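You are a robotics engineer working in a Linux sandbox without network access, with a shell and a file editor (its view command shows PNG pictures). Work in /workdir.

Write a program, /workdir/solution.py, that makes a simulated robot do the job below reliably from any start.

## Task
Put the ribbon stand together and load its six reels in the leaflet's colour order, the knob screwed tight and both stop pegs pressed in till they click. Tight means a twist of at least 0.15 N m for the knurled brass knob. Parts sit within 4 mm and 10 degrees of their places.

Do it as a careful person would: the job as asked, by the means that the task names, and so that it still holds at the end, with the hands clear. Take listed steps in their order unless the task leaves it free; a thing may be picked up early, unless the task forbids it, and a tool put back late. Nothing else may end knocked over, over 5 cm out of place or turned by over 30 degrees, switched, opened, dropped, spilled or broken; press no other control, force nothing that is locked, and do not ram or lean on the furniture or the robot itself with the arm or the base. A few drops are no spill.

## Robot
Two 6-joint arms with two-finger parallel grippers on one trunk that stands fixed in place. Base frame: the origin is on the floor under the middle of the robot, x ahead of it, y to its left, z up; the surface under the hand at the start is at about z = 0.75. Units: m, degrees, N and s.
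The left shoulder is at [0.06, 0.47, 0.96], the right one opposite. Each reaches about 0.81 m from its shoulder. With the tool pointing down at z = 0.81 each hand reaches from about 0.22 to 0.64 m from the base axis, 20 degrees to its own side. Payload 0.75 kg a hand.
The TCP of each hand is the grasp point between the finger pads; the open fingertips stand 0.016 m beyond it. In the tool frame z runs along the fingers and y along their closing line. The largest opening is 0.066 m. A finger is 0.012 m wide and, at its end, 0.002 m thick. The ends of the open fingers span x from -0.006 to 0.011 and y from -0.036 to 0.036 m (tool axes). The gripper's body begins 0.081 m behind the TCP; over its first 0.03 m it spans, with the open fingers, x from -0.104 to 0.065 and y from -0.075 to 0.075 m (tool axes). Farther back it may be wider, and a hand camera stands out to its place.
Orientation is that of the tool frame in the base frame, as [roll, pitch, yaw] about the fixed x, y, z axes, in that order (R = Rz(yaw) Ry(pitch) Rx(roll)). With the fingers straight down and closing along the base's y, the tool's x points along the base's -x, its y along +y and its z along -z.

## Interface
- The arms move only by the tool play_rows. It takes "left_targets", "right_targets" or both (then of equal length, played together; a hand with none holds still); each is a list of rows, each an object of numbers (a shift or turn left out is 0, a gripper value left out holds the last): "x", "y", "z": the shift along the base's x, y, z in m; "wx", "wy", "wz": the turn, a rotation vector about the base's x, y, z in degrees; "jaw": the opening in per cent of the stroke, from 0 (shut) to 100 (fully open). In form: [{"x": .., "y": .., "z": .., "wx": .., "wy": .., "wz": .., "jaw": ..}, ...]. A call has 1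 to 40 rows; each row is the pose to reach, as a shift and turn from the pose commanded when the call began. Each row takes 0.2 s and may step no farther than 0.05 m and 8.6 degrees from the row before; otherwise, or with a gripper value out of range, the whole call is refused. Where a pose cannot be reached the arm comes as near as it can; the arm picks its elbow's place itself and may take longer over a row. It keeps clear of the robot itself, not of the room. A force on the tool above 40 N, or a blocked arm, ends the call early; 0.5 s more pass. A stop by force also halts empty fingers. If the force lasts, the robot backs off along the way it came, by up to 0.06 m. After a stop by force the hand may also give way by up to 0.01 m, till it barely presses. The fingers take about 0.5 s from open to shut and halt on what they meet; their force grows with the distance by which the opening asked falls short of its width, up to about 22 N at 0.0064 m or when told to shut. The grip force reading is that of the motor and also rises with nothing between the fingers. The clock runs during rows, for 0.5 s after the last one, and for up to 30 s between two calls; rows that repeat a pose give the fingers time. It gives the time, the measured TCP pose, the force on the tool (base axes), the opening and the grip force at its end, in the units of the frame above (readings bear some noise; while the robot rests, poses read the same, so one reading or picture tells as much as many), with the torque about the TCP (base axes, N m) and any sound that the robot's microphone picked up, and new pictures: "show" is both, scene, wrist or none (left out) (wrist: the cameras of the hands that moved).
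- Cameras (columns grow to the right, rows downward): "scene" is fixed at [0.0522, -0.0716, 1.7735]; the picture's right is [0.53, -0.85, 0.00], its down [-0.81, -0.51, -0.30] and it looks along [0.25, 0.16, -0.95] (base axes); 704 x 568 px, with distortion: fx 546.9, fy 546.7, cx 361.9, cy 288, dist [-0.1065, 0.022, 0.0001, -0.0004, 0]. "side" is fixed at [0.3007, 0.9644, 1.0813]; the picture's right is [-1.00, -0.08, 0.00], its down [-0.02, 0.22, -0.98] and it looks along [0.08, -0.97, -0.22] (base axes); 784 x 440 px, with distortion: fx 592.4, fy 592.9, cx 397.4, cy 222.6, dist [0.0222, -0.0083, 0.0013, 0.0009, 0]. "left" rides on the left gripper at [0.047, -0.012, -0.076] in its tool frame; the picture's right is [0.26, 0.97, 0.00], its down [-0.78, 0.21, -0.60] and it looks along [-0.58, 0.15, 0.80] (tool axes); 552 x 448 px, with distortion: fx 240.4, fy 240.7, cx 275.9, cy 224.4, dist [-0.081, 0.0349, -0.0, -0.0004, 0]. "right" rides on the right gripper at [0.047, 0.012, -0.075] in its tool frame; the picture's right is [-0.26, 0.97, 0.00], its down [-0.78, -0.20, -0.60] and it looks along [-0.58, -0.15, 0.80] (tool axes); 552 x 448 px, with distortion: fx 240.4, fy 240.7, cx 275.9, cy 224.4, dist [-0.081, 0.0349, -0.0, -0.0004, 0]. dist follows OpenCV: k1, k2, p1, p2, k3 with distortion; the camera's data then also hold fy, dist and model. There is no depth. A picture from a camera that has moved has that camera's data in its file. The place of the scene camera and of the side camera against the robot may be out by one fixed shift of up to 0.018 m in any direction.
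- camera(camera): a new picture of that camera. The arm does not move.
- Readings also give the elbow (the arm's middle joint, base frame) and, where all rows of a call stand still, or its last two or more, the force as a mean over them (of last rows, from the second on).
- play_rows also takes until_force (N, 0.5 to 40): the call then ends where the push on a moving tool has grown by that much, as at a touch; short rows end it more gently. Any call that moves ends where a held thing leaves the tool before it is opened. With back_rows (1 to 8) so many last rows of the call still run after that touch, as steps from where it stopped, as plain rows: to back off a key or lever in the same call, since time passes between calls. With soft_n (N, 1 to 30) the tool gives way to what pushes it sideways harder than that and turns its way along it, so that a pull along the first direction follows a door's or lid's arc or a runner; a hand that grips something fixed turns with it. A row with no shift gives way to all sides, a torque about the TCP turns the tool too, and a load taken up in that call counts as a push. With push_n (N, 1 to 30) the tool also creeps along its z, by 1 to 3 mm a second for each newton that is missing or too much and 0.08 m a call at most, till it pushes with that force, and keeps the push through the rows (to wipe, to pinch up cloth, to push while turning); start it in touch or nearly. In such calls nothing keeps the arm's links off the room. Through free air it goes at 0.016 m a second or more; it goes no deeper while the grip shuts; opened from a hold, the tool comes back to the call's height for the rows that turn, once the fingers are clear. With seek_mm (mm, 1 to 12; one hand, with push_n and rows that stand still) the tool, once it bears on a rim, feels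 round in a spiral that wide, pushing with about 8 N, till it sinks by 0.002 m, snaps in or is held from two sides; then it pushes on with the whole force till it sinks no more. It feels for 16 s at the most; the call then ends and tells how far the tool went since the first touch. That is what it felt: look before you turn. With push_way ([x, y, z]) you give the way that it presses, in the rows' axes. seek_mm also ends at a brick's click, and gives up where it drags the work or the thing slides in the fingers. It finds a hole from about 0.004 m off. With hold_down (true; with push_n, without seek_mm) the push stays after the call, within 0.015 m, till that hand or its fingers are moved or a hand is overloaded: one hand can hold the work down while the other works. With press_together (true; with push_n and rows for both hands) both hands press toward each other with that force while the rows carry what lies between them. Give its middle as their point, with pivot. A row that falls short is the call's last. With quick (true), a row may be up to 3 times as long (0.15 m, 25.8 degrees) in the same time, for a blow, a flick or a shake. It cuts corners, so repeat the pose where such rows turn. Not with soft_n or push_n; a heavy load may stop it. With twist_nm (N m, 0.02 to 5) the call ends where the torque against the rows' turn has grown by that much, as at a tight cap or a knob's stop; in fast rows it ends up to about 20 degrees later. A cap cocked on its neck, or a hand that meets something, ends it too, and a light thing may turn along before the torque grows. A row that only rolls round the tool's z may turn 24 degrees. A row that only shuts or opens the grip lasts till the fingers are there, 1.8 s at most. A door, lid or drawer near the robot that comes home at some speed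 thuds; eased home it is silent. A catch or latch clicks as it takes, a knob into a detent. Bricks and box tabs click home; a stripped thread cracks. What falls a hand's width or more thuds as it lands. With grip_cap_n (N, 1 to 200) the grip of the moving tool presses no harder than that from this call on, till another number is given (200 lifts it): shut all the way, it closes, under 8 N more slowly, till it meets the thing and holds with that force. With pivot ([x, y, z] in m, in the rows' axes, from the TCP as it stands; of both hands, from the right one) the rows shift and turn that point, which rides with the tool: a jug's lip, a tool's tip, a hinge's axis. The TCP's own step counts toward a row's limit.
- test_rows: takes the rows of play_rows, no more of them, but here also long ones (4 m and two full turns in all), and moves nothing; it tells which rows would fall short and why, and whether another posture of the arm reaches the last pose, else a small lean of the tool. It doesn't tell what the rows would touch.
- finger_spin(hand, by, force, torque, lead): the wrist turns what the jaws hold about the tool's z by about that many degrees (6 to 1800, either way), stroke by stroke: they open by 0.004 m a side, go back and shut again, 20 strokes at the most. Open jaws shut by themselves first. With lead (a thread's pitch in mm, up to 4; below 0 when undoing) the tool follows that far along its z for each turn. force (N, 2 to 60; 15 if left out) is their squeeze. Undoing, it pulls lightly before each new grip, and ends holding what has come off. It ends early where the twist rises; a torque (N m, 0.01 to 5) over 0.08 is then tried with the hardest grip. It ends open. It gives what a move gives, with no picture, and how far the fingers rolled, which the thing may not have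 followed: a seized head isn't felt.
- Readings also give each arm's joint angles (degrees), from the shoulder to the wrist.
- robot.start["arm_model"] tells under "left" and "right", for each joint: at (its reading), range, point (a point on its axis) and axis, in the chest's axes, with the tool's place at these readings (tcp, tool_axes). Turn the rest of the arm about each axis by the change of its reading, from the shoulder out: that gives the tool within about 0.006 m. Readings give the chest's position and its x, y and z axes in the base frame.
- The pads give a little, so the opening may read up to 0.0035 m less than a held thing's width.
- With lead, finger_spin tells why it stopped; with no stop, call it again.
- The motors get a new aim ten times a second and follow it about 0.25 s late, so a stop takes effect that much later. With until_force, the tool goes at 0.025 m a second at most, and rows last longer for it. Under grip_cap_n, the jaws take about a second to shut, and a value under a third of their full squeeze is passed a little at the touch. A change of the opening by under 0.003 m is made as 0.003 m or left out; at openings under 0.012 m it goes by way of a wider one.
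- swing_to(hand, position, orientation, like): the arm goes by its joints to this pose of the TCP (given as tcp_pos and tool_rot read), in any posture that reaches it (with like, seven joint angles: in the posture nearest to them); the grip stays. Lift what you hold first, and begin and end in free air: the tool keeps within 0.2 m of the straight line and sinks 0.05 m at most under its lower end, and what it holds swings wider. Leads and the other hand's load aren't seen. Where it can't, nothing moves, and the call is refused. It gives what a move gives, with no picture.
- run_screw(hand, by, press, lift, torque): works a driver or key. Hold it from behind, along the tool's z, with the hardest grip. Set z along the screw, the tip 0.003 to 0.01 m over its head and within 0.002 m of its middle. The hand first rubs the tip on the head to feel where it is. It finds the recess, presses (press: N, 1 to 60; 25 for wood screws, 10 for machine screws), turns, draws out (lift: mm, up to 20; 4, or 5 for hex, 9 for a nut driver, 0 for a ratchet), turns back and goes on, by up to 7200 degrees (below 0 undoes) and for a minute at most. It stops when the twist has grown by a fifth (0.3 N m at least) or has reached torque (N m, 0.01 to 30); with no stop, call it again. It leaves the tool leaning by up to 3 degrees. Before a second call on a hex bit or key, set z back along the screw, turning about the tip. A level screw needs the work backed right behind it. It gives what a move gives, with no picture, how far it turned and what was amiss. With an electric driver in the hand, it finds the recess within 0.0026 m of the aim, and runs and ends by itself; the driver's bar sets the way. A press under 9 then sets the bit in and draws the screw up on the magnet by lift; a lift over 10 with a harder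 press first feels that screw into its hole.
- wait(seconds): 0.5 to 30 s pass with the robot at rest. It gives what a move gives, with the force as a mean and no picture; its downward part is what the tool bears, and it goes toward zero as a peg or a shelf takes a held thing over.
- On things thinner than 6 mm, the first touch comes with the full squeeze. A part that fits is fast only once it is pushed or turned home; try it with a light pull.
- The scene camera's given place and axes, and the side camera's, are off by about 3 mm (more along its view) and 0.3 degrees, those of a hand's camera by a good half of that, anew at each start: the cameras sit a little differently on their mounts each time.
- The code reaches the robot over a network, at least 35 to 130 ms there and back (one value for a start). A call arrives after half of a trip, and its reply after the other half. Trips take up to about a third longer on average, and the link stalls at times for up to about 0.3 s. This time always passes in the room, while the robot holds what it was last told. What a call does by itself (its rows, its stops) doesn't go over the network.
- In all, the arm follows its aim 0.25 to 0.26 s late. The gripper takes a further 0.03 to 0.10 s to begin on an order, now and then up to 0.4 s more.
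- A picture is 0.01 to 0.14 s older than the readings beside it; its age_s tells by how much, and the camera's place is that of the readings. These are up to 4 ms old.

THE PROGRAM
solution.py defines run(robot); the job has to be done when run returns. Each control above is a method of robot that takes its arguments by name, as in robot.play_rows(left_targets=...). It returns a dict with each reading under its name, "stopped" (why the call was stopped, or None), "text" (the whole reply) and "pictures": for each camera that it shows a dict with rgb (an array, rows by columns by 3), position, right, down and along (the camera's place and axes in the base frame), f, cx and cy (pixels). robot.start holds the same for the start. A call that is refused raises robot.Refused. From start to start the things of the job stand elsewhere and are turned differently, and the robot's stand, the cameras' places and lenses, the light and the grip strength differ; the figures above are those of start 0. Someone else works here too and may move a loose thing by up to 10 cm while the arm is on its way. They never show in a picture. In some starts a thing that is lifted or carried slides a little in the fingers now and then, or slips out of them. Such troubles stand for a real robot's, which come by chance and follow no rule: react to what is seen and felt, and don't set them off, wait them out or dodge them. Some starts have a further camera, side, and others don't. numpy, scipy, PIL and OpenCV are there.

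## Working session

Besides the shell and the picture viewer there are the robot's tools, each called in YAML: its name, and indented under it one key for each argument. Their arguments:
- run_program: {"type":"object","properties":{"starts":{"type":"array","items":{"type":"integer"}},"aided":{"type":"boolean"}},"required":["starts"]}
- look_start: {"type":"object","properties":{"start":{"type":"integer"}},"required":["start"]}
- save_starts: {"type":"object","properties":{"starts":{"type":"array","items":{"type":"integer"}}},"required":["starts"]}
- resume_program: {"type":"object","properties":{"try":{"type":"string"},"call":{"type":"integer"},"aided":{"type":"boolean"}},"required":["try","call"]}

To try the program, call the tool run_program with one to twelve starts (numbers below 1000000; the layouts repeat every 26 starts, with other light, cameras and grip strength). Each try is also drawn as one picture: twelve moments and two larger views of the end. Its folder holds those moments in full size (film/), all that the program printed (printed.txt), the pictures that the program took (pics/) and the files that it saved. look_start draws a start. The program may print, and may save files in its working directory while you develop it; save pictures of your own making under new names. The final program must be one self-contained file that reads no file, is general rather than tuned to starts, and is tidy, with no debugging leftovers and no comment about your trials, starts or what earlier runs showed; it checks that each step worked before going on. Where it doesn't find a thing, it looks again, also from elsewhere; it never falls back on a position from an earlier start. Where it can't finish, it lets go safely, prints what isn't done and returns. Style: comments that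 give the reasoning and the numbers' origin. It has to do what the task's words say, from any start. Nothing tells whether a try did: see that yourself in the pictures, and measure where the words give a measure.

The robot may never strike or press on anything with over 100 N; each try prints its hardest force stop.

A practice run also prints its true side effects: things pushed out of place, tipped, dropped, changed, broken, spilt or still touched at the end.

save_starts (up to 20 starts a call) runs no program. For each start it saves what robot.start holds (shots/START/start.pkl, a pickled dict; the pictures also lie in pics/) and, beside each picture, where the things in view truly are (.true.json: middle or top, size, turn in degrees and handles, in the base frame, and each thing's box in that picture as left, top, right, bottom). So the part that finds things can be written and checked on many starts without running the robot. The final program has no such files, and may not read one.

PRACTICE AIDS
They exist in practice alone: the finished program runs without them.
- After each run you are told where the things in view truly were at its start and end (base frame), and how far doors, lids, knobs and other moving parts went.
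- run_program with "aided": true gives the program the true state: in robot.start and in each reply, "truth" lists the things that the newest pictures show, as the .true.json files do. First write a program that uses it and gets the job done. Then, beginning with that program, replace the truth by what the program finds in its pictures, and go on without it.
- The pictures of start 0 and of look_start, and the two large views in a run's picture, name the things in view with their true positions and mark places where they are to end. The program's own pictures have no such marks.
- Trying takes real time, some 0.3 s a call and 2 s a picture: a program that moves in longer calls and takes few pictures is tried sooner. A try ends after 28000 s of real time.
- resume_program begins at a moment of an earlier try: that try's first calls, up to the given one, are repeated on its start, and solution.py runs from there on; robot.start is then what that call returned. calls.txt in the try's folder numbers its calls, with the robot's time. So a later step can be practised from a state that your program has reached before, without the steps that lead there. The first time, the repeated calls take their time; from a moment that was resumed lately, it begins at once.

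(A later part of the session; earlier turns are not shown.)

run_program:
  starts: [236,238,240,242,243,245,247,249,250,251,253,257]
  aided: true

```text
start 236: the program ran to its end; ended at 1238 s after 810 calls; force stops 0; side effects: none; picture: runs/055_start236/film.png
truly, at the start (base frame, m): ribbon stand base middle [0.568, 0.032, 0.82], turned -88.0 degrees; cross bar middle [0.304, 0.112, 0.758], turned -87.0 degrees; purple ribbon reel middle [0.503, 0.357, 0.762], turned 73.0 degrees; blue ribbon reel middle [0.325, 0.33, 0.762], turned -27.0 degrees; green ribbon reel middle [0.44, -0.166, 0.762], turned -18.0 degrees; yellow ribbon reel middle [0.452, 0.269, 0.762], turned -94.0 degrees; pink ribbon reel middle [0.581, -0.151, 0.762], turned 135.0 degrees; red ribbon reel middle [0.336, -0.205, 0.762], turned -38.0 degrees; knurled brass knob middle [0.53, 0.193, 0.758], turned -54.0 degrees; stop peg middle [0.472, 0.056, 0.756], turned -127.0 degrees; stop peg middle [0.616, -0.241, 0.756], turned 157.0 degrees; peg block middle [0.4, -0.025, 0.758], turned -90.0 degrees; spacer strip middle [0.42, -0.4, 0.754], turned -88.0 degrees; spacer strip middle [0.42, -0.453, 0.754], turned -91.0 degrees; purple album page middle [0.595, -0.39, 0.77], turned -89.0 degrees; ribbon stand leaflet middle [0.746, 0.015, 0.883], turned -87.0 degrees
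truly, at the end (base frame, m): ribbon stand base middle [0.419, 0.153, 0.82], turned -87.0 degrees; cross bar middle [0.419, 0.153, 0.873], turned -87.0 degrees; purple ribbon reel middle [0.415, 0.233, 0.872], turned -177.0 degrees; blue ribbon reel middle [0.416, 0.206, 0.872], turned 3.0 degrees; green ribbon reel middle [0.418, 0.181, 0.872], turned 3.0 degrees; yellow ribbon reel middle [0.421, 0.125, 0.872], turned 3.0 degrees; pink ribbon reel middle [0.422, 0.099, 0.872], turned 3.0 degrees; red ribbon reel middle [0.423, 0.074, 0.872], turned -177.0 degrees; knurled brass knob middle [0.419, 0.153, 0.889], turned -89.0 degrees; stop peg middle [0.414, 0.257, 0.882], turned 105.0 degrees; stop peg middle [0.424, 0.049, 0.881], turned -80.0 degrees; spacer strip middle [0.42, -0.559, 0.754], turned -92.0 degrees; spacer strip middle [0.42, -0.506, 0.754], turned -89.0 degrees; teal t-shirt middle [0.463, 0.502, 0.772], its own corners (two of the hem, then the upper outer ends) [[0.411, 0.495, 0.755], [0.43, 0.503, 0.752], [0.5, 0.445, 0.751], [0.378, 0.58, 0.751]], the middle of its top edge [0.51, 0.546, 0.752], 23% lying open; album back board middle [0.42, -0.7, 0.788], turned -90.0 degrees; spacer strip middle [0.42, -0.453, 0.754], turned -91.0 degrees
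[46] FORCED SLIP yellow reel [585. 275. 811.] rel stand [-242.   22.   65.]
[49]   lies [-239.3   25.4   12. ] y-107 t0
[50] cross bar: the arm was stopped: the held thing left the tool
[66] FORCED SLIP stop peg [314. -73. 809.] rel stand [  96. -261.   63.]
[69]   lies [  89.9 -261.3    7. ] y-60 t90 [274.5  38.4   6. ] y-115 t90
[70] cross bar: the arm was stopped: the held thing left the tool
[109] FORCED SLIP cross bar [306. 113. 788.] rel stand [  35. -114.   38.]
[112]   lies [  36.1 -114.     8. ] y0 t0
[113] cross bar: the arm was stopped: the held thing left the tool
[184] FORCED SLIP knob [529. 195. 793.] rel stand [-35. 113.  46.]
[187]   lies [-36.1 114.    8. ] y32 t0
[188] knob: the arm was stopped: the held thing left the tool
[809] Done: the stand is together, loaded and pegged.
calls 809 t 1237 cpu 118

start 238: the program ran to its end; ended at 1494 s after 975 calls; force stops 0; side effects: none; picture: runs/055_start238/film.png
truly, at the start (base frame, m): ribbon stand base middle [0.445, 0.006, 0.82], turned -86.0 degrees; cross bar middle [0.255, 0.045, 0.758], turned -80.0 degrees; purple ribbon reel middle [0.554, -0.078, 0.762], turned -180.0 degrees; blue ribbon reel middle [0.555, 0.264, 0.762], turned 73.0 degrees; green ribbon reel middle [0.497, -0.199, 0.762], turned 174.0 degrees; yellow ribbon reel middle [0.48, 0.162, 0.762], turned 166.0 degrees; pink ribbon reel middle [0.298, -0.243, 0.762], turned 113.0 degrees; red ribbon reel middle [0.391, -0.265, 0.762], turned -158.0 degrees; knurled brass knob middle [0.557, 0.18, 0.758], turned -144.0 degrees; stop peg middle [0.534, 0.074, 0.756], turned 49.0 degrees; stop peg middle [0.578, -0.181, 0.756], turned -97.0 degrees; peg block middle [0.35, -0.075, 0.758], turned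 -90.0 degrees; spacer strip middle [0.37, -0.45, 0.754], turned -88.0 degrees; purple album page middle [0.545, -0.44, 0.77], turned -89.0 degrees; spacer strip middle [0.37, -0.503, 0.754], turned -91.0 degrees; ribbon stand leaflet middle [0.708, -0.019, 0.883], turned -90.0 degrees
truly, at the end (base frame, m): ribbon stand base middle [0.356, 0.125, 0.82], turned -87.0 degrees; cross bar middle [0.355, 0.125, 0.873], turned -87.0 degrees; purple ribbon reel middle [0.352, 0.204, 0.872], turned -177.0 degrees; blue ribbon reel middle [0.353, 0.178, 0.872], turned -177.0 degrees; green ribbon reel middle [0.354, 0.152, 0.872], turned -170.0 degrees; yellow ribbon reel middle [0.357, 0.096, 0.872], turned 14.0 degrees; pink ribbon reel middle [0.358, 0.07, 0.872], turned 3.0 degrees; red ribbon reel middle [0.359, 0.044, 0.872], turned -177.0 degrees; knurled brass knob middle [0.356, 0.125, 0.889], turned 125.0 degrees; stop peg middle [0.351, 0.229, 0.881], turned 87.0 degrees; stop peg middle [0.578, -0.181, 0.756], turned -97.0 degrees; teal t-shirt middle [0.412, 0.452, 0.772], its own corners (two of the hem, then the upper outer ends) [[0.361, 0.445, 0.755], [0.38, 0.453, 0.752], [0.45, 0.395, 0.751], [0.328, 0.53, 0.751]], the middle of its top edge [0.46, 0.496, 0.752], 23% lying open; spacer strip middle [0.37, -0.556, 0.754], turned -89.0 degrees; spacer strip middle [0.37, -0.609, 0.754], turned -92.0 degrees; spacer strip middle [0.37, -0.503, 0.754], turned -91.0 degrees; spacer strip middle [0.37, -0.45, 0.754], turned -88.0 degrees
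[68] FORCED SLIP cross bar [365. 127. 921.] rel stand [ -0.  10. 172.]
[71]   lies [ 9.4 76.5  8. ] y-8 t180
[72] cross bar: the arm was stopped: the held thing left the tool
[138] FORCED SLIP knob [534. 175. 912.] rel stand [-37. 181. 164.]
[141]   lies [-71.3 199.5  12. ] y-118 t90
[142] knob: the arm was stopped: the held thing left the tool
[402] FORCED SLIP green reel [ 501. -200.  786.] rel stand [332. 126.  36.]
[405]   lies [330.1 126.9  12. ] y-99 t0
[406] green reel: the arm was stopped: the held thing left the tool
[765] FORCED SLIP stop peg [514. 176. 806.] rel stand [-45. 160.  55.]
[768]   lies [-26.5 162.6   7. ] y-94 t90 [317.2 205.7   6. ] y-10 t90
[769] first stop peg: the arm was stopped: the held thing left the tool
[854] first stop peg: the stop peg does not click
[880] first stop peg: the stop peg does not click
[902] first stop peg: the stop peg does not click
[924] first stop peg: the stop peg does not click
[948] first stop peg: the stop peg does not click
[973] first stop peg: the stop peg does not click
[973] gave up at: first stop peg
[974] Not done: first stop peg, second stop peg, checking the reels' places
calls 974 t 1493 cpu 108

start 240: the program ran to its end; ended at 1406 s after 918 calls; force stops 0; side effects: none; picture: runs/055_start240/film.png
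truly, at the start (base frame, m): ribbon stand base middle [0.596, 0.06, 0.82], turned 106.0 degrees; cross bar middle [0.363, 0.124, 0.758], turned -100.0 degrees; purple ribbon reel middle [0.417, 0.308, 0.762], turned -41.0 degrees; blue ribbon reel middle [0.469, 0.174, 0.762], turned -100.0 degrees; green ribbon reel middle [0.415, -0.179, 0.762], turned -179.0 degrees; yellow ribbon reel middle [0.639, 0.356, 0.762], turned -37.0 degrees; pink ribbon reel middle [0.44, -0.069, 0.762], turned -87.0 degrees; red ribbon reel middle [0.559, -0.179, 0.762], turned -32.0 degrees; knurled brass knob middle [0.376, -0.095, 0.758], turned 159.0 degrees; stop peg middle [0.495, 0.086, 0.756], turned 87.0 degrees; stop peg middle [0.5, -0.089, 0.756], turned -11.0 degrees; peg block middle [0.45, 0.025, 0.758], turned -90.0 degrees; spacer strip middle [0.47, -0.35, 0.754], turned -88.0 degrees; spacer strip middle [0.47, -0.403, 0.754], turned -91.0 degrees
truly, at the end (base frame, m): ribbon stand base middle [0.374, 0.118, 0.82], turned 90.0 degrees; cross bar middle [0.374, 0.118, 0.873], turned -90.0 degrees; purple ribbon reel middle [0.373, 0.038, 0.872], turned 0.0 degrees; blue ribbon reel middle [0.373, 0.064, 0.872], turned 180.0 degrees; green ribbon reel middle [0.374, 0.089, 0.872], turned 180.0 degrees; yellow ribbon reel middle [0.374, 0.145, 0.872], turned -176.0 degrees; pink ribbon reel middle [0.374, 0.173, 0.872], turned -1.0 degrees; red ribbon reel middle [0.374, 0.198, 0.872], turned 180.0 degrees; knurled brass knob middle [0.374, 0.118, 0.889], turned 38.0 degrees; stop peg middle [0.374, 0.222, 0.882], turned 87.0 degrees; stop peg middle [0.373, 0.014, 0.881], turned -96.0 degrees; teal t-shirt middle [0.512, 0.552, 0.772], its own corners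 (two of the hem, then the upper outer ends) [[0.461, 0.545, 0.755], [0.48, 0.554, 0.752], [0.55, 0.495, 0.751], [0.428, 0.63, 0.751]], the middle of its top edge [0.56, 0.597, 0.752], 23% lying open; album back board middle [0.47, -0.65, 0.788], turned -90.0 degrees; spacer strip middle [0.47, -0.509, 0.754], turned -92.0 degrees; spacer strip middle [0.47, -0.456, 0.754], turned -89.0 degrees; spacer strip middle [0.47, -0.403, 0.754], turned -91.0 degrees
[43] FORCED SLIP blue reel [471. 173. 785.] rel stand [147.  91.  40.]
[46]   lies [144.3  89.7  12. ] y154 t0
[47] cross bar: the arm was stopped: the held thing left the tool
[91] FORCED SLIP cross bar [339. 400. 783.] rel stand [401. 157.  38.]
[94]   lies [399.2 155.    8. ] y164 t0
[95] cross bar: the arm was stopped: the held thing left the tool
[183] FORCED SLIP knob [489. 202. 807.] rel stand [  82. -117.   57.]
[186]   lies [  98.9 -119.7   12. ] y84 t90
[187] knob: the arm was stopped: the held thing left the tool
[787] FORCED SLIP stop peg [ 454. -137.  806.] rel stand [-254.  -78.   56.]
[790]   lies [ -32. -123.    6.] y-3 t90 [-250.  -78.    7.] y-41 t90
[791] first stop peg: the arm was stopped: the held thing left the tool
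[905] slide pink reel 2.6 [-80.2 -54.6 -29.2  26.7  51.9  80.2]
[917] Done: the stand is together, loaded and pegged.
calls 917 t 1406 cpu 123

start 242: the program ran to its end; ended at 1260 s after 876 calls; force stops 0; side effects: none; picture: runs/055_start242/film.png
truly, at the start (base frame, m): ribbon stand base middle [0.444, 0.084, 0.82], turned -91.0 degrees; cross bar middle [0.227, 0.115, 0.758], turned 76.0 degrees; purple ribbon reel middle [0.332, 0.281, 0.762], turned -75.0 degrees; blue ribbon reel middle [0.4, 0.386, 0.762], turned 177.0 degrees; green ribbon reel middle [0.445, -0.083, 0.762], turned 47.0 degrees; yellow ribbon reel middle [0.46, 0.262, 0.762], turned 150.0 degrees; pink ribbon reel middle [0.233, -0.082, 0.762], turned 92.0 degrees; red ribbon reel middle [0.332, -0.139, 0.762], turned -53.0 degrees; knurled brass knob middle [0.32, 0.103, 0.758], turned -50.0 degrees; stop peg middle [0.44, -0.153, 0.756], turned 44.0 degrees; stop peg middle [0.353, 0.039, 0.756], turned 163.0 degrees; peg block middle [0.3, 0.025, 0.758], turned -90.0 degrees; ribbon stand leaflet middle [0.638, 0.102, 0.883], turned -89.0 degrees; spacer strip middle [0.32, -0.35, 0.754], turned -88.0 degrees; purple album page middle [0.495, -0.34, 0.77], turned -89.0 degrees; spacer strip middle [0.32, -0.403, 0.754], turned -91.0 degrees
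truly, at the end (base frame, m): ribbon stand base middle [0.447, 0.084, 0.82], turned -92.0 degrees; cross bar middle [0.447, 0.084, 0.873], turned 88.0 degrees; purple ribbon reel middle [0.45, 0.165, 0.872], turned -2.0 degrees; blue ribbon reel middle [0.449, 0.137, 0.872], turned 178.0 degrees; green ribbon reel middle [0.448, 0.112, 0.872], turned 178.0 degrees; yellow ribbon reel middle [0.446, 0.056, 0.872], turned -2.0 degrees; pink ribbon reel middle [0.446, 0.031, 0.872], turned 178.0 degrees; red ribbon reel middle [0.445, 0.004, 0.872], turned -2.0 degrees; knurled brass knob middle [0.447, 0.084, 0.889], turned 102.0 degrees; stop peg middle [0.444, -0.02, 0.881], turned -80.0 degrees; stop peg middle [0.451, 0.188, 0.881], turned 48.0 degrees; teal t-shirt middle [0.362, 0.552, 0.772], its own corners (two of the hem, then the upper outer ends) [[0.311, 0.545, 0.755], [0.33, 0.554, 0.752], [0.4, 0.495, 0.751], [0.278, 0.63, 0.751]], the middle of its top edge [0.41, 0.597, 0.752], 23% lying open; album back board middle [0.32, -0.65, 0.788], turned -90.0 degrees; spacer strip middle [0.32, -0.509, 0.754], turned -92.0 degrees; spacer strip middle [0.32, -0.456, 0.754], turned -89.0 degrees; blue album page middle [0.495, -0.65, 0.77], turned -88.0 degrees
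[44] FORCED SLIP cross bar [235. 113. 776.] rel stand [ -28. -217.   27.]
[47]   lies [ -27.1 -223.5    8. ] y168 t0
[48] cross bar: the arm was stopped: the held thing left the tool
[142] FORCED SLIP knob [346.  97. 936.] rel stand [ -14. -106.  185.]
[145]   lies [ -30.6 -139.6    8. ] y-94 t180
[146] knob: the arm was stopped: the held thing left the tool
[436] yellow reel: the yellow reel is not where it was
[460] FORCED SLIP yellow reel [344. 155. 814.] rel stand [ -71. -110.   60.]
[463]   lies [ -70.1 -108.2   12. ] y-56 t0
[464] yellow reel: the arm was stopped: the held thing left the tool
[731] FORCED SLIP stop peg [356.  38. 771.] rel stand [ 46. -96.  19.]
[734]   lies [237.1  -1.9   6. ] y135 t90 [ 49.6 -93.1   7. ] y-16 t90
[735] first stop peg: the arm was stopped: the held thing left the tool
[875] Done: the stand is together, loaded and pegged.
calls 875 t 1259 cpu 96

start 243: the program ran to its end; ended at 1256 s after 809 calls; force stops 0; side effects: none; picture: runs/055_start243/film.png
truly, at the start (base frame, m): ribbon stand base middle [0.461, 0.004, 0.82], turned -85.0 degrees; cross bar middle [0.271, -0.101, 0.758], turned -89.0 degrees; purple ribbon reel middle [0.329, 0.106, 0.762], turned 148.0 degrees; blue ribbon reel middle [0.412, 0.236, 0.762], turned -84.0 degrees; green ribbon reel middle [0.274, -0.282, 0.762], turned -97.0 degrees; yellow ribbon reel middle [0.51, 0.238, 0.762], turned 104.0 degrees; pink ribbon reel middle [0.37, -0.215, 0.762], turned -41.0 degrees; red ribbon reel middle [0.516, -0.189, 0.762], turned 62.0 degrees; knurled brass knob middle [0.556, -0.109, 0.758], turned 171.0 degrees; stop peg middle [0.315, -0.074, 0.756], turned 128.0 degrees; stop peg middle [0.309, -0.03, 0.756],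 turned 82.0 degrees; peg block middle [0.35, -0.075, 0.758], turned -90.0 degrees; spacer strip middle [0.37, -0.45, 0.754], turned -88.0 degrees; ribbon stand leaflet middle [0.701, -0.034, 0.883], turned -92.0 degrees; purple album page middle [0.545, -0.44, 0.77], turned -89.0 degrees; spacer strip middle [0.37, -0.503, 0.754], turned -91.0 degrees
truly, at the end (base frame, m): ribbon stand base middle [0.437, 0.076, 0.82], turned -91.0 degrees; cross bar middle [0.437, 0.076, 0.873], turned -91.0 degrees; purple ribbon reel middle [0.439, 0.156, 0.872], turned 179.0 degrees; blue ribbon reel middle [0.438, 0.13, 0.872], turned 179.0 degrees; green ribbon reel middle [0.438, 0.104, 0.872], turned 179.0 degrees; yellow ribbon reel middle [0.436, 0.048, 0.871], turned 179.0 degrees; pink ribbon reel middle [0.436, 0.022, 0.871], turned 126.0 degrees; red ribbon reel middle [0.435, -0.004, 0.871], turned -1.0 degrees; knurled brass knob middle [0.437, 0.076, 0.889], turned -129.0 degrees; stop peg middle [0.435, -0.028, 0.881], turned -93.0 degrees; stop peg middle [0.439, 0.18, 0.881], turned -43.0 degrees; spacer strip middle [0.37, -0.556, 0.754], turned -89.0 degrees; spacer strip middle [0.37, -0.609, 0.754], turned -92.0 degrees; spacer strip middle [0.37, -0.503, 0.754], turned -91.0 degrees; teal t-shirt middle [0.412, 0.452, 0.772], its own corners (two of the hem, then the upper outer ends) [[0.361, 0.445, 0.755], [0.38, 0.453, 0.752], [0.45, 0.395, 0.751], [0.328, 0.53, 0.751]], the middle of its top edge [0.46, 0.496, 0.752], 23% lying open; spacer strip middle [0.37, -0.45, 0.754], turned -88.0 degrees
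[61] FORCED SLIP cross bar [ 269. -101.  807.] rel stand [ 162. -175.   57.]
[64]   lies [ 165.8 -170.1    8. ] y3 t0
[65] cross bar: the arm was stopped: the held thing left the tool
[143] FORCED SLIP knob [264.  24. 791.] rel stand [  39. -166.   42.]
[146]   lies [  38.6 -167.     8. ] y-44 t0
[147] knob: the arm was stopped: the held thing left the tool
[346] green reel: the green reel is not where it was
[411] FORCED SLIP yellow reel [507. 239. 799.] rel stand [-162.   72.   48.]
[414]   lies [-162.3   73.2   12. ] y-164 t0
[415] yellow reel: the arm was stopped: the held thing left the tool
[684] FORCED SLIP stop peg [436. 200. 915.] rel stand [-126.    1.  164.]
[687]   lies [ 152.1 -118.4    6. ] y-141 t90 [-134.3   13.7    7. ] y-131 t90
[688] first stop peg: the arm was stopped: the held thing left the tool
[808] Done: the stand is together, loaded and pegged.
calls 808 t 1254 cpu 98

start 245: the program ran to its end; ended at 1343 s after 869 calls; force stops 0; side effects: none; picture: runs/055_start245/film.png
truly, at the start (base frame, m): ribbon stand base middle [0.497, -0.004, 0.82], turned 89.0 degrees; cross bar middle [0.255, -0.046, 0.758], turned -98.0 degrees; purple ribbon reel middle [0.457, 0.194, 0.762], turned -140.0 degrees; blue ribbon reel middle [0.259, 0.192, 0.762], turned -96.0 degrees; green ribbon reel middle [0.363, -0.283, 0.762], turned 136.0 degrees; yellow ribbon reel middle [0.339, 0.024, 0.762], turned 115.0 degrees; pink ribbon reel middle [0.494, -0.256, 0.762], turned -27.0 degrees; red ribbon reel middle [0.447, -0.162, 0.762], turned 33.0 degrees; knurled brass knob middle [0.362, 0.166, 0.758], turned 8.0 degrees; stop peg middle [0.345, 0.105, 0.756], turned -173.0 degrees; stop peg middle [0.28, -0.265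, 0.756], turned 86.0 degrees; peg block middle [0.35, -0.075, 0.758], turned -90.0 degrees; spacer strip middle [0.37, -0.45, 0.754], turned -88.0 degrees; purple album page middle [0.545, -0.44, 0.77], turned -89.0 degrees; ribbon stand leaflet middle [0.694, -0.033, 0.883], turned -87.0 degrees; spacer strip middle [0.37, -0.503, 0.754], turned -91.0 degrees
truly, at the end (base frame, m): ribbon stand base middle [0.465, 0.132, 0.82], turned 87.0 degrees; cross bar middle [0.465, 0.131, 0.873], turned -93.0 degrees; purple ribbon reel middle [0.46, 0.051, 0.872], turned -3.0 degrees; blue ribbon reel middle [0.461, 0.077, 0.872], turned -3.0 degrees; green ribbon reel middle [0.463, 0.103, 0.872], turned 174.0 degrees; yellow ribbon reel middle [0.466, 0.159, 0.872], turned 177.0 degrees; pink ribbon reel middle [0.468, 0.185, 0.872], turned -3.0 degrees; red ribbon reel middle [0.469, 0.211, 0.872], turned -3.0 degrees; knurled brass knob middle [0.465, 0.132, 0.889], turned 8.0 degrees; stop peg middle [0.471, 0.235, 0.881], turned 91.0 degrees; stop peg middle [0.459, 0.028, 0.881], turned -28.0 degrees; spacer strip middle [0.37, -0.556, 0.754], turned -89.0 degrees; spacer strip middle [0.37, -0.609, 0.754], turned -92.0 degrees; spacer strip middle [0.37, -0.503, 0.754], turned -91.0 degrees; teal t-shirt middle [0.412, 0.452, 0.772], its own corners (two of the hem, then the upper outer ends) [[0.361, 0.445, 0.755], [0.38, 0.453, 0.752], [0.45, 0.395, 0.751], [0.328, 0.53, 0.751]], the middle of its top edge [0.46, 0.496, 0.752], 23% lying open; spacer strip middle [0.37, -0.45, 0.754], turned -88.0 degrees
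[46] FORCED SLIP purple reel [341. 274. 768.] rel stand [279. 165.  16.]
[49]   lies [277.2 164.9  12. ] y116 t0
[50] cross bar: the arm was stopped: the held thing left the tool
[98] FORCED SLIP cross bar [464. 127. 927.] rel stand [ -1.   2. 177.]
[101]   lies [-23.  79.  10.] y177 t90
[102] cross bar: the arm was stopped: the held thing left the tool
[107] cross bar: the cross bar lies on another face
[212] FORCED SLIP knob [366. 164. 808.] rel stand [ 33. 101.  59.]
[215]   lies [34. 99.  8.] y-82 t0
[216] knob: the arm was stopped: the held thing left the tool
[764] FORCED SLIP stop peg [ 279. -265.  769.] rel stand [-397.  178.   19.]
[767]   lies [-30.  116.5   6. ] y98 t90 [-405.  169.    7.] y-98 t90
[768] first stop peg: the arm was stopped: the held thing left the tool
[868] Done: the stand is together, loaded and pegged.
calls 868 t 1342 cpu 114

start 247: the program ran to its end; ended at 1280 s after 873 calls; force stops 0; side effects: none; picture: runs/055_start247/film.png
truly, at the start (base frame, m): ribbon stand base middle [0.449, 0.119, 0.82], turned -98.0 degrees; cross bar middle [0.271, 0.085, 0.758], turned 108.0 degrees; purple ribbon reel middle [0.303, 0.29, 0.762], turned 132.0 degrees; blue ribbon reel middle [0.521, 0.436, 0.762], turned -2.0 degrees; green ribbon reel middle [0.476, -0.083, 0.762], turned 178.0 degrees; yellow ribbon reel middle [0.528, 0.304, 0.762], turned -8.0 degrees; pink ribbon reel middle [0.287, -0.154, 0.762], turned 77.0 degrees; red ribbon reel middle [0.388, -0.176, 0.762], turned -8.0 degrees; knurled brass knob middle [0.417, -0.076, 0.758], turned 102.0 degrees; stop peg middle [0.277, 0.36, 0.756], turned -144.0 degrees; stop peg middle [0.555, 0.066, 0.756], turned -70.0 degrees; peg block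 middle [0.35, 0.025, 0.758], turned -90.0 degrees; spacer strip middle [0.37, -0.35, 0.754], turned -88.0 degrees
truly, at the end (base frame, m): ribbon stand base middle [0.45, 0.119, 0.82], turned -100.0 degrees; cross bar middle [0.451, 0.119, 0.873], turned 79.0 degrees; purple ribbon reel middle [0.465, 0.198, 0.871], turned 169.0 degrees; blue ribbon reel middle [0.46, 0.171, 0.871], turned -11.0 degrees; green ribbon reel middle [0.456, 0.147, 0.871], turned -108.0 degrees; yellow ribbon reel middle [0.445, 0.091, 0.872], turned 169.0 degrees; pink ribbon reel middle [0.44, 0.065, 0.872], turned 169.0 degrees; red ribbon reel middle [0.436, 0.041, 0.872], turned -93.0 degrees; knurled brass knob middle [0.45, 0.119, 0.889], turned 92.0 degrees; stop peg middle [0.47, 0.221, 0.881], turned 95.0 degrees; stop peg middle [0.431, 0.017, 0.881], turned -89.0 degrees; teal t-shirt middle [0.413, 0.552, 0.772], its own corners (two of the hem, then the upper outer ends) [[0.361, 0.545, 0.755], [0.38, 0.553, 0.752], [0.45, 0.495, 0.751], [0.328, 0.63, 0.751]], the middle of its top edge [0.46, 0.596, 0.752], 23% lying open; album back board middle [0.37, -0.65, 0.788], turned -90.0 degrees; spacer strip middle [0.37, -0.509, 0.754], turned -92.0 degrees; spacer strip middle [0.37, -0.456, 0.754], turned -89.0 degrees; spacer strip middle [0.37, -0.403, 0.754], turned -91.0 degrees
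[44] FORCED SLIP cross bar [272.  90. 796.] rel stand [  59. -171.   47.]
[47]   lies [  59.3 -170.4    8. ] y-154 t0
[48] cross bar: the arm was stopped: the held thing left the tool
[119] FORCED SLIP knob [352. -41. 809.] rel stand [178. -74.  59.]
[122]   lies [159.3 -98.8  12. ] y84 t90
[123] knob: the arm was stopped: the held thing left the tool
[469] FORCED SLIP yellow reel [274.  68. 943.] rel stand [  85. -163.  190.]
[472]   lies [  88.4 -156.    12. ] y112 t0
[473] yellow reel: the arm was stopped: the held thing left the tool
[721] FORCED SLIP stop peg [437. 266. 999.] rel stand [-136.  -35.  248.]
[724]   lies [-32.2 -76.8   7. ] y-112 t90 [ 34.9 112.8   6. ] y30 t90
[725] first stop peg: the arm was stopped: the held thing left the tool
[872] Done: the stand is together, loaded and pegged.
calls 872 t 1279 cpu 96

start 249: the program ran to its end; ended at 1313 s after 897 calls; force stops 0; side effects: none; picture: runs/055_start249/film.png
truly, at the start (base frame, m): ribbon stand base middle [0.448, -0.02, 0.82], turned -98.0 degrees; cross bar middle [0.277, -0.025, 0.758], turned -102.0 degrees; purple ribbon reel middle [0.482, 0.296, 0.762], turned -141.0 degrees; blue ribbon reel middle [0.321, 0.267, 0.762], turned -92.0 degrees; green ribbon reel middle [0.352, -0.223, 0.762], turned -11.0 degrees; yellow ribbon reel middle [0.448, 0.204, 0.762], turned -129.0 degrees; pink ribbon reel middle [0.27, -0.213, 0.762], turned 167.0 degrees; red ribbon reel middle [0.517, -0.236, 0.762], turned -119.0 degrees; knurled brass knob middle [0.452, 0.121, 0.758], turned -161.0 degrees; stop peg middle [0.38, 0.132, 0.756], turned 66.0 degrees; stop peg middle [0.476, -0.159, 0.756], turned 162.0 degrees; peg block middle [0.35, -0.075,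 0.758], turned -90.0 degrees; spacer strip middle [0.37, -0.45, 0.754], turned -88.0 degrees; teal t-shirt middle [0.412, 0.452, 0.772], its own corners (two of the hem, then the upper outer ends) [[0.361, 0.445, 0.755], [0.38, 0.453, 0.752], [0.45, 0.395, 0.751], [0.328, 0.53, 0.751]], the middle of its top edge [0.46, 0.496, 0.752], 23% lying open; spacer strip middle [0.37, -0.503, 0.754], turned -91.0 degrees; purple album page middle [0.545, -0.44, 0.77], turned -89.0 degrees
truly, at the end (base frame, m): ribbon stand base middle [0.434, -0.079, 0.82], turned -98.0 degrees; cross bar middle [0.434, -0.079, 0.873], turned -98.0 degrees; purple ribbon reel middle [0.445, 0.001, 0.872], turned 173.0 degrees; blue ribbon reel middle [0.442, -0.025, 0.872], turned -8.0 degrees; green ribbon reel middle [0.438, -0.052, 0.872], turned 172.0 degrees; yellow ribbon reel middle [0.43, -0.106, 0.872], turned -8.0 degrees; pink ribbon reel middle [0.427, -0.132, 0.872], turned -8.0 degrees; red ribbon reel middle [0.423, -0.159, 0.872], turned -8.0 degrees; knurled brass knob middle [0.434, -0.079, 0.889], turned 135.0 degrees; stop peg middle [0.448, 0.024, 0.881], turned 66.0 degrees; stop peg middle [0.42, -0.182, 0.881], turned -105.0 degrees; spacer strip middle [0.37, -0.556, 0.754], turned -89.0 degrees; spacer strip middle [0.37, -0.609, 0.754], turned -92.0 degrees; spacer strip middle [0.37, -0.503, 0.754], turned -91.0 degrees; teal t-shirt middle [0.412, 0.452, 0.772], its own corners (two of the hem, then the upper outer ends) [[0.361, 0.445, 0.755], [0.38, 0.453, 0.752], [0.45, 0.395, 0.751], [0.328, 0.53, 0.751]], the middle of its top edge [0.46, 0.496, 0.752], 23% lying open; spacer strip middle [0.37, -0.45, 0.754], turned -88.0 degrees
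[48] FORCED SLIP stop peg [ 470. -157.  797.] rel stand [133.  43.  47.]
[51]   lies [-141.1  -88.5    6. ] y164 t90 [132.6  47.9   7. ] y-12 t90
[52] cross bar: the arm was stopped: the held thing left the tool
[114] FORCED SLIP cross bar [274. -26. 781.] rel stand [ -34. -160.   31.]
[117]   lies [ -34.4 -157.3    8. ] y-4 t0
[118] cross bar: the arm was stopped: the held thing left the tool
[157] cross bar: the cross bar does not meet the stand
[229] FORCED SLIP knob [448. 124. 796.] rel stand [-206.   -4.   45.]
[232]   lies [-202.4   -4.2    8. ] y-62 t0
[233] knob: the arm was stopped: the held thing left the tool
[462] FORCED SLIP green reel [267.  33. 798.] rel stand [ -90. -173.   47.]
[465]   lies [ -84.5 -174.5   12. ] y102 t0
[466] green reel: the arm was stopped: the held thing left the tool
[884] slide red reel 3.5 [-81.7 -55.8 -28.4  26.1  52.6  77.5]
[896] Done: the stand is together, loaded and pegged.
calls 896 t 1313 cpu 124

start 250: the program ran to its end; ended at 1453 s after 867 calls; force stops 0; side effects: none; picture: runs/055_start250/film.png
truly, at the start (base frame, m): ribbon stand base middle [0.499, 0.046, 0.82], turned 82.0 degrees; cross bar middle [0.241, 0.062, 0.758], turned -89.0 degrees; purple ribbon reel middle [0.359, 0.211, 0.762], turned -70.0 degrees; blue ribbon reel middle [0.352, 0.357, 0.762], turned -152.0 degrees; green ribbon reel middle [0.316, -0.215, 0.762], turned 20.0 degrees; yellow ribbon reel middle [0.503, 0.266, 0.762], turned 101.0 degrees; pink ribbon reel middle [0.513, -0.116, 0.762], turned 57.0 degrees; red ribbon reel middle [0.4, -0.126, 0.762], turned -69.0 degrees; knurled brass knob middle [0.421, 0.191, 0.758], turned -176.0 degrees; stop peg middle [0.383, 0.111, 0.756], turned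 -60.0 degrees; stop peg middle [0.337, 0.099, 0.756], turned -166.0 degrees; peg block middle [0.35, -0.025, 0.758], turned -90.0 degrees; spacer strip middle [0.37, -0.4, 0.754], turned -88.0 degrees; purple album page middle [0.545, -0.39, 0.77], turned -89.0 degrees; ribbon stand leaflet middle [0.68, 0.033, 0.883], turned -90.0 degrees; spacer strip middle [0.37, -0.453, 0.754], turned -91.0 degrees
truly, at the end (base frame, m): ribbon stand base middle [0.464, 0.125, 0.82], turned 80.0 degrees; cross bar middle [0.464, 0.125, 0.873], turned -100.0 degrees; purple ribbon reel middle [0.45, 0.047, 0.872], turned 30.0 degrees; blue ribbon reel middle [0.455, 0.071, 0.871], turned -10.0 degrees; green ribbon reel middle [0.459, 0.097, 0.871], turned -10.0 degrees; yellow ribbon reel middle [0.469, 0.153, 0.872], turned -88.0 degrees; pink ribbon reel middle [0.473, 0.178, 0.872], turned -10.0 degrees; red ribbon reel middle [0.477, 0.204, 0.872], turned 95.0 degrees; knurled brass knob middle [0.464, 0.125, 0.889], turned -53.0 degrees; stop peg middle [0.392, 0.117, 0.757], turned 31.0 degrees; stop peg middle [0.446, 0.023, 0.881], turned -88.0 degrees; teal t-shirt middle [0.413, 0.502, 0.772], its own corners (two of the hem, then the upper outer ends) [[0.361, 0.495, 0.755], [0.38, 0.503, 0.752], [0.45, 0.445, 0.751], [0.328, 0.58, 0.751]], the middle of its top edge [0.46, 0.546, 0.752], 23% lying open; spacer strip middle [0.37, -0.559, 0.754], turned -92.0 degrees; spacer strip middle [0.37, -0.506, 0.754], turned -89.0 degrees; album back board middle [0.37, -0.7, 0.788], turned -90.0 degrees; spacer strip middle [0.37, -0.453, 0.754], turned -91.0 degrees
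[43] FORCED SLIP knob [427. 228. 808.] rel stand [174.  97.  60.]
[46]   lies [143.4  71.7   8. ] y154 t180
[47] cross bar: the arm was stopped: the held thing left the tool
[51] cross bar: the knob lies on another face
[112] FORCED SLIP cross bar [394. 101. 929.] rel stand [-28.  69. 179.]
[115]   lies [-8.6 53.4 31. ] y-48 t18
[116] cross bar: the arm was stopped: the held thing left the tool
[497] FORCED SLIP blue reel [264.  50. 778.] rel stand [-105.  184.   27.]
[500]   lies [-106.4  183.3   12. ] y98 t0
[501] blue reel: the arm was stopped: the held thing left the tool
[770] FORCED SLIP stop peg [346.  84. 934.] rel stand [-57. 108. 184.]
[773]   lies [-20.4  69.5   7. ] y-49 t90 [-117.1  111.4    7. ] y172 t90
[774] first stop peg: the arm was stopped: the held thing left the tool
[858] second stop peg: the stand hems in the stop peg
[861] second stop peg: no hand can get at the stop peg
[862] second stop peg: no hand can get at the stop peg
[863] second stop peg: no hand can get at the stop peg
[864] second stop peg: no hand can get at the stop peg
[865] second stop peg: no hand can get at the stop peg
[866] second stop peg: no hand can get at the stop peg
[866] gave up at: second stop peg
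[866] Not done: second stop peg, checking the reels' places
calls 866 t 1402 cpu 191

start 251: the program ran to its end; ended at 1397 s after 939 calls; force stops 0; side effects: none; picture: runs/055_start251/film.png
truly, at the start (base frame, m): ribbon stand base middle [0.516, -0.002, 0.82], turned -99.0 degrees; cross bar middle [0.41, 0.002, 0.758], turned 89.0 degrees; purple ribbon reel middle [0.359, 0.269, 0.762], turned 13.0 degrees; blue ribbon reel middle [0.4, 0.17, 0.762], turned 17.0 degrees; green ribbon reel middle [0.364, -0.175, 0.762], turned 81.0 degrees; yellow ribbon reel middle [0.443, 0.308, 0.762], turned -90.0 degrees; pink ribbon reel middle [0.284, -0.057, 0.762], turned -178.0 degrees; red ribbon reel middle [0.542, -0.173, 0.762], turned 126.0 degrees; knurled brass knob middle [0.458, 0.241, 0.758], turned -162.0 degrees; stop peg middle [0.533, 0.261, 0.756], turned -72.0 degrees; stop peg middle [0.525, 0.141, 0.756], turned 119.0 degrees; peg block middle [0.35, 0.025, 0.758], turned -90.0 degrees; spacer strip middle [0.37, -0.35, 0.754], turned -88.0 degrees; spacer strip middle [0.37, -0.403, 0.754], turned -91.0 degrees; purple album page middle [0.545, -0.34, 0.77], turned -89.0 degrees; ribbon stand leaflet middle [0.699, 0.08, 0.883], turned -90.0 degrees
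truly, at the end (base frame, m): ribbon stand base middle [0.428, -0.09, 0.82], turned -103.0 degrees; cross bar middle [0.428, -0.09, 0.873], turned 77.0 degrees; purple ribbon reel middle [0.446, -0.012, 0.872], turned 168.0 degrees; blue ribbon reel middle [0.439, -0.041, 0.872], turned 167.0 degrees; green ribbon reel middle [0.434, -0.066, 0.872], turned 167.0 degrees; yellow ribbon reel middle [0.421, -0.121, 0.872], turned -16.0 degrees; pink ribbon reel middle [0.415, -0.147, 0.872], turned -13.0 degrees; red ribbon reel middle [0.41, -0.171, 0.872], turned -13.0 degrees; knurled brass knob middle [0.428, -0.09, 0.889], turned 120.0 degrees; stop peg middle [0.405, -0.191, 0.881], turned -90.0 degrees; stop peg middle [0.451, 0.011, 0.881], turned -95.0 degrees; teal t-shirt middle [0.412, 0.552, 0.772], its own corners (two of the hem, then the upper outer ends) [[0.361, 0.545, 0.755], [0.38, 0.554, 0.752], [0.45, 0.495, 0.751], [0.328, 0.63, 0.751]], the middle of its top edge [0.46, 0.597, 0.752], 23% lying open; album back board middle [0.37, -0.65, 0.788], turned -90.0 degrees; spacer strip middle [0.37, -0.509, 0.754], turned -92.0 degrees; spacer strip middle [0.37, -0.456, 0.754], turned -89.0 degrees; spacer strip middle [0.37, -0.403, 0.754], turned -91.0 degrees
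[45] FORCED SLIP green reel [ 315. -161.  813.] rel stand [ 189. -176.   62.]
[48]   lies [ 186.  -177.1   12. ] y-150 t0
[49] cross bar: the arm was stopped: the held thing left the tool
[66] FORCED SLIP cross bar [351.  57. 811.] rel stand [ -32. -175.   60.]
[69]   lies [ -36.6 -171.8   24. ] y121 t0
[70] cross bar: the arm was stopped: the held thing left the tool
[168] knob: the left arm was stopped: stopped in row 5 (left hand): the held thing left the tool; the commanded pose is now the measured one
[183] FORCED SLIP knob [428. 204. 800.] rel stand [-296.  -43.   52.]
[186]   lies [-291.2  -41.1    8. ] y-71 t0
[187] knob: the arm was stopped: the held thing left the tool
[195] knob: the knob is not where it was
[734] FORCED SLIP stop peg [459.  30. 959.] rel stand [-124.   -2.  210.]
[737]   lies [-365.6   23.4    6. ] y31 t90 [-137.7    5.2    7. ] y-104 t90
[738] first stop peg: the arm was stopped: the held thing left the tool
[874] slide red reel 3.1 [-82.  -56.5 -30.4  26.2  51.6  77.9]
[886] slide pink reel 3.7 [-82.9 -57.4 -31.4  25.2  50.8  80. ]
[898] slide green reel 4.1 [-83.7 -58.2 -32.1  24.5  54.5  79.4]
[910] slide blue reel 3.3 [-83.4 -57.8 -28.6  25.   55.   79.9]
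[926] slide yellow reel 3.0 [-83.3 -54.  -28.6  25.   55.   79.9]
[938] Done: the stand is together, loaded and pegged.
calls 938 t 1397 cpu 125

start 253: the program ran to its end; ended at 1274 s after 918 calls; force stops 0; side effects: none; picture: runs/055_start253/film.png
truly, at the start (base frame, m): ribbon stand base middle [0.552, 0.092, 0.82], turned -90.0 degrees; cross bar middle [0.55, 0.325, 0.758], turned 98.0 degrees; purple ribbon reel middle [0.464, 0.296, 0.762], turned -121.0 degrees; blue ribbon reel middle [0.331, 0.347, 0.762], turned 128.0 degrees; green ribbon reel middle [0.307, -0.135, 0.762], turned -165.0 degrees; yellow ribbon reel middle [0.304, 0.259, 0.762], turned -23.0 degrees; pink ribbon reel middle [0.317, 0.024, 0.762], turned -55.0 degrees; red ribbon reel middle [0.469, -0.098, 0.762], turned -120.0 degrees; knurled brass knob middle [0.282, 0.131, 0.758], turned 143.0 degrees; stop peg middle [0.572, -0.089, 0.756], turned 16.0 degrees; stop peg middle [0.383, 0.121, 0.756], turned -169.0 degrees; peg block middle [0.4, 0.025, 0.758], turned -90.0 degrees; spacer strip middle [0.42, -0.35, 0.754], turned -88.0 degrees; spacer strip middle [0.42, -0.403, 0.754], turned -91.0 degrees; teal t-shirt middle [0.462, 0.552, 0.772], its own corners (two of the hem, then the upper outer ends) [[0.411, 0.545, 0.755], [0.43, 0.554, 0.752], [0.5, 0.495, 0.751], [0.378, 0.63, 0.751]], the middle of its top edge [0.51, 0.597, 0.752], 23% lying open; ribbon stand leaflet middle [0.755, 0.006, 0.883], turned -90.0 degrees
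truly, at the end (base frame, m): ribbon stand base middle [0.482, 0.121, 0.82], turned -90.0 degrees; cross bar middle [0.482, 0.121, 0.873], turned 90.0 degrees; purple ribbon reel middle [0.482, 0.201, 0.872], turned 0.0 degrees; blue ribbon reel middle [0.482, 0.175, 0.872], turned 180.0 degrees; green ribbon reel middle [0.482, 0.15, 0.872], turned 0.0 degrees; yellow ribbon reel middle [0.481, 0.094, 0.872], turned 0.0 degrees; pink ribbon reel middle [0.481, 0.067, 0.872], turned 180.0 degrees; red ribbon reel middle [0.481, 0.042, 0.872], turned 180.0 degrees; knurled brass knob middle [0.482, 0.121, 0.889], turned 70.0 degrees; stop peg middle [0.572, -0.089, 0.756], turned 16.0 degrees; stop peg middle [0.481, 0.225, 0.881], turned 78.0 degrees; teal t-shirt middle [0.462, 0.552, 0.772], its own corners (two of the hem, then the upper outer ends) [[0.411, 0.545, 0.755], [0.43, 0.554, 0.752], [0.5, 0.495, 0.751], [0.378, 0.63, 0.751]], the middle of its top edge [0.51, 0.597, 0.752], 23% lying open; album back board middle [0.42, -0.65, 0.788], turned -90.0 degrees; spacer strip middle [0.42, -0.509, 0.754], turned -92.0 degrees; spacer strip middle [0.42, -0.456, 0.754], turned -89.0 degrees; spacer strip middle [0.42, -0.403, 0.754], turned -91.0 degrees
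[64] FORCED SLIP cross bar [483. 145. 929.] rel stand [-20.   6. 179.]
[67]   lies [-42.7 134.8  10. ] y-166 t90
[68] cross bar: the arm was stopped: the held thing left the tool
[194] FORCED SLIP knob [283. 135. 813.] rel stand [ -12. -194.   61.]
[197]   lies [ -11.4 -192.8    8. ] y-128 t0
[198] knob: the arm was stopped: the held thing left the tool
[366] FORCED SLIP green reel [ 307. -131.  794.] rel stand [ 256. -172.   41.]
[369]   lies [ 259.  -169.5   12. ] y-74 t0
[370] green reel: the arm was stopped: the held thing left the tool
[759] first stop peg: the stop peg does not click
[783] first stop peg: the stop peg does not click
[814] first stop peg: the stop peg does not click
[838] first stop peg: the stop peg does not click
[863] first stop peg: the stop peg does not click
[887] first stop peg: the stop peg does not click
[916] first stop peg: the stop peg does not click
[916] gave up at: first stop peg
[917] Not done: first stop peg, second stop peg, checking the reels' places
calls 917 t 1274 cpu 94

start 257: the program ran to its end; ended at 1243 s after 831 calls; force stops 0; side effects: none; picture: runs/055_start257/film.png
truly, at the start (base frame, m): ribbon stand base middle [0.425, 0.09, 0.82], turned -91.0 degrees; cross bar middle [0.216, 0.118, 0.758], turned -101.0 degrees; purple ribbon reel middle [0.301, 0.185, 0.762], turned -126.0 degrees; blue ribbon reel middle [0.336, 0.401, 0.762], turned 145.0 degrees; green ribbon reel middle [0.488, -0.069, 0.762], turned -148.0 degrees; yellow ribbon reel middle [0.313, 0.294, 0.762], turned 117.0 degrees; pink ribbon reel middle [0.265, -0.122, 0.762], turned 19.0 degrees; red ribbon reel middle [0.447, -0.177, 0.762], turned -9.0 degrees; knurled brass knob middle [0.406, -0.067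, 0.758], turned 24.0 degrees; stop peg middle [0.284, -0.056, 0.756], turned 158.0 degrees; stop peg middle [0.207, -0.198, 0.756], turned -86.0 degrees; peg block middle [0.3, 0.025, 0.758], turned -90.0 degrees; ribbon stand leaflet middle [0.65, 0.112, 0.883], turned -89.0 degrees; spacer strip middle [0.32, -0.35, 0.754], turned -88.0 degrees; purple album page middle [0.495, -0.34, 0.77], turned -89.0 degrees; spacer strip middle [0.32, -0.403, 0.754], turned -91.0 degrees
truly, at the end (base frame, m): ribbon stand base middle [0.427, 0.09, 0.82], turned -95.0 degrees; cross bar middle [0.427, 0.09, 0.873], turned 84.0 degrees; purple ribbon reel middle [0.435, 0.169, 0.872], turned -6.0 degrees; blue ribbon reel middle [0.432, 0.144, 0.872], turned 174.0 degrees; green ribbon reel middle [0.43, 0.117, 0.872], turned 174.0 degrees; yellow ribbon reel middle [0.424, 0.062, 0.872], turned 174.0 degrees; pink ribbon reel middle [0.422, 0.036, 0.872], turned 174.0 degrees; red ribbon reel middle [0.419, 0.01, 0.872], turned -6.0 degrees; knurled brass knob middle [0.427, 0.09, 0.889], turned -139.0 degrees; stop peg middle [0.437, 0.194, 0.881], turned 98.0 degrees; stop peg middle [0.417, -0.013, 0.881], turned -88.0 degrees; teal t-shirt middle [0.362, 0.552, 0.772], its own corners (two of the hem, then the upper outer ends) [[0.311, 0.545, 0.755], [0.33, 0.554, 0.752], [0.4, 0.495, 0.751], [0.278, 0.63, 0.751]], the middle of its top edge [0.41, 0.597, 0.752], 23% lying open; album back board middle [0.32, -0.65, 0.788], turned -90.0 degrees; spacer strip middle [0.32, -0.509, 0.754], turned -92.0 degrees; spacer strip middle [0.32, -0.456, 0.754], turned -89.0 degrees; blue album page middle [0.495, -0.65, 0.77], turned -88.0 degrees
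[48] FORCED SLIP cross bar [464. 350. 783.] rel stand [-260.   27.   35.]
[51]   lies [-259.6   30.5    8. ] y-29 t0
[52] cross bar: the arm was stopped: the held thing left the tool
[130] FORCED SLIP knob [410. -68. 779.] rel stand [159. -17.  30.]
[133]   lies [156.3 -15.3   8. ] y115 t0
[134] knob: the arm was stopped: the held thing left the tool
[337] FORCED SLIP green reel [490. -72. 790.] rel stand [157.  72.  40.]
[340]   lies [155.4  71.   12. ] y-54 t0
[341] green reel: the arm was stopped: the held thing left the tool
[683] FORCED SLIP stop peg [285. -57. 788.] rel stand [ 158. -132.   38.]
[686]   lies [ 158.5 -131.3    7. ] y171 t90 [ 303.6 -198.3    6. ] y8 t90
[687] first stop peg: the arm was stopped: the held thing left the tool
[830] Done: the stand is together, loaded and pegged.
calls 830 t 1242 cpu 92
```

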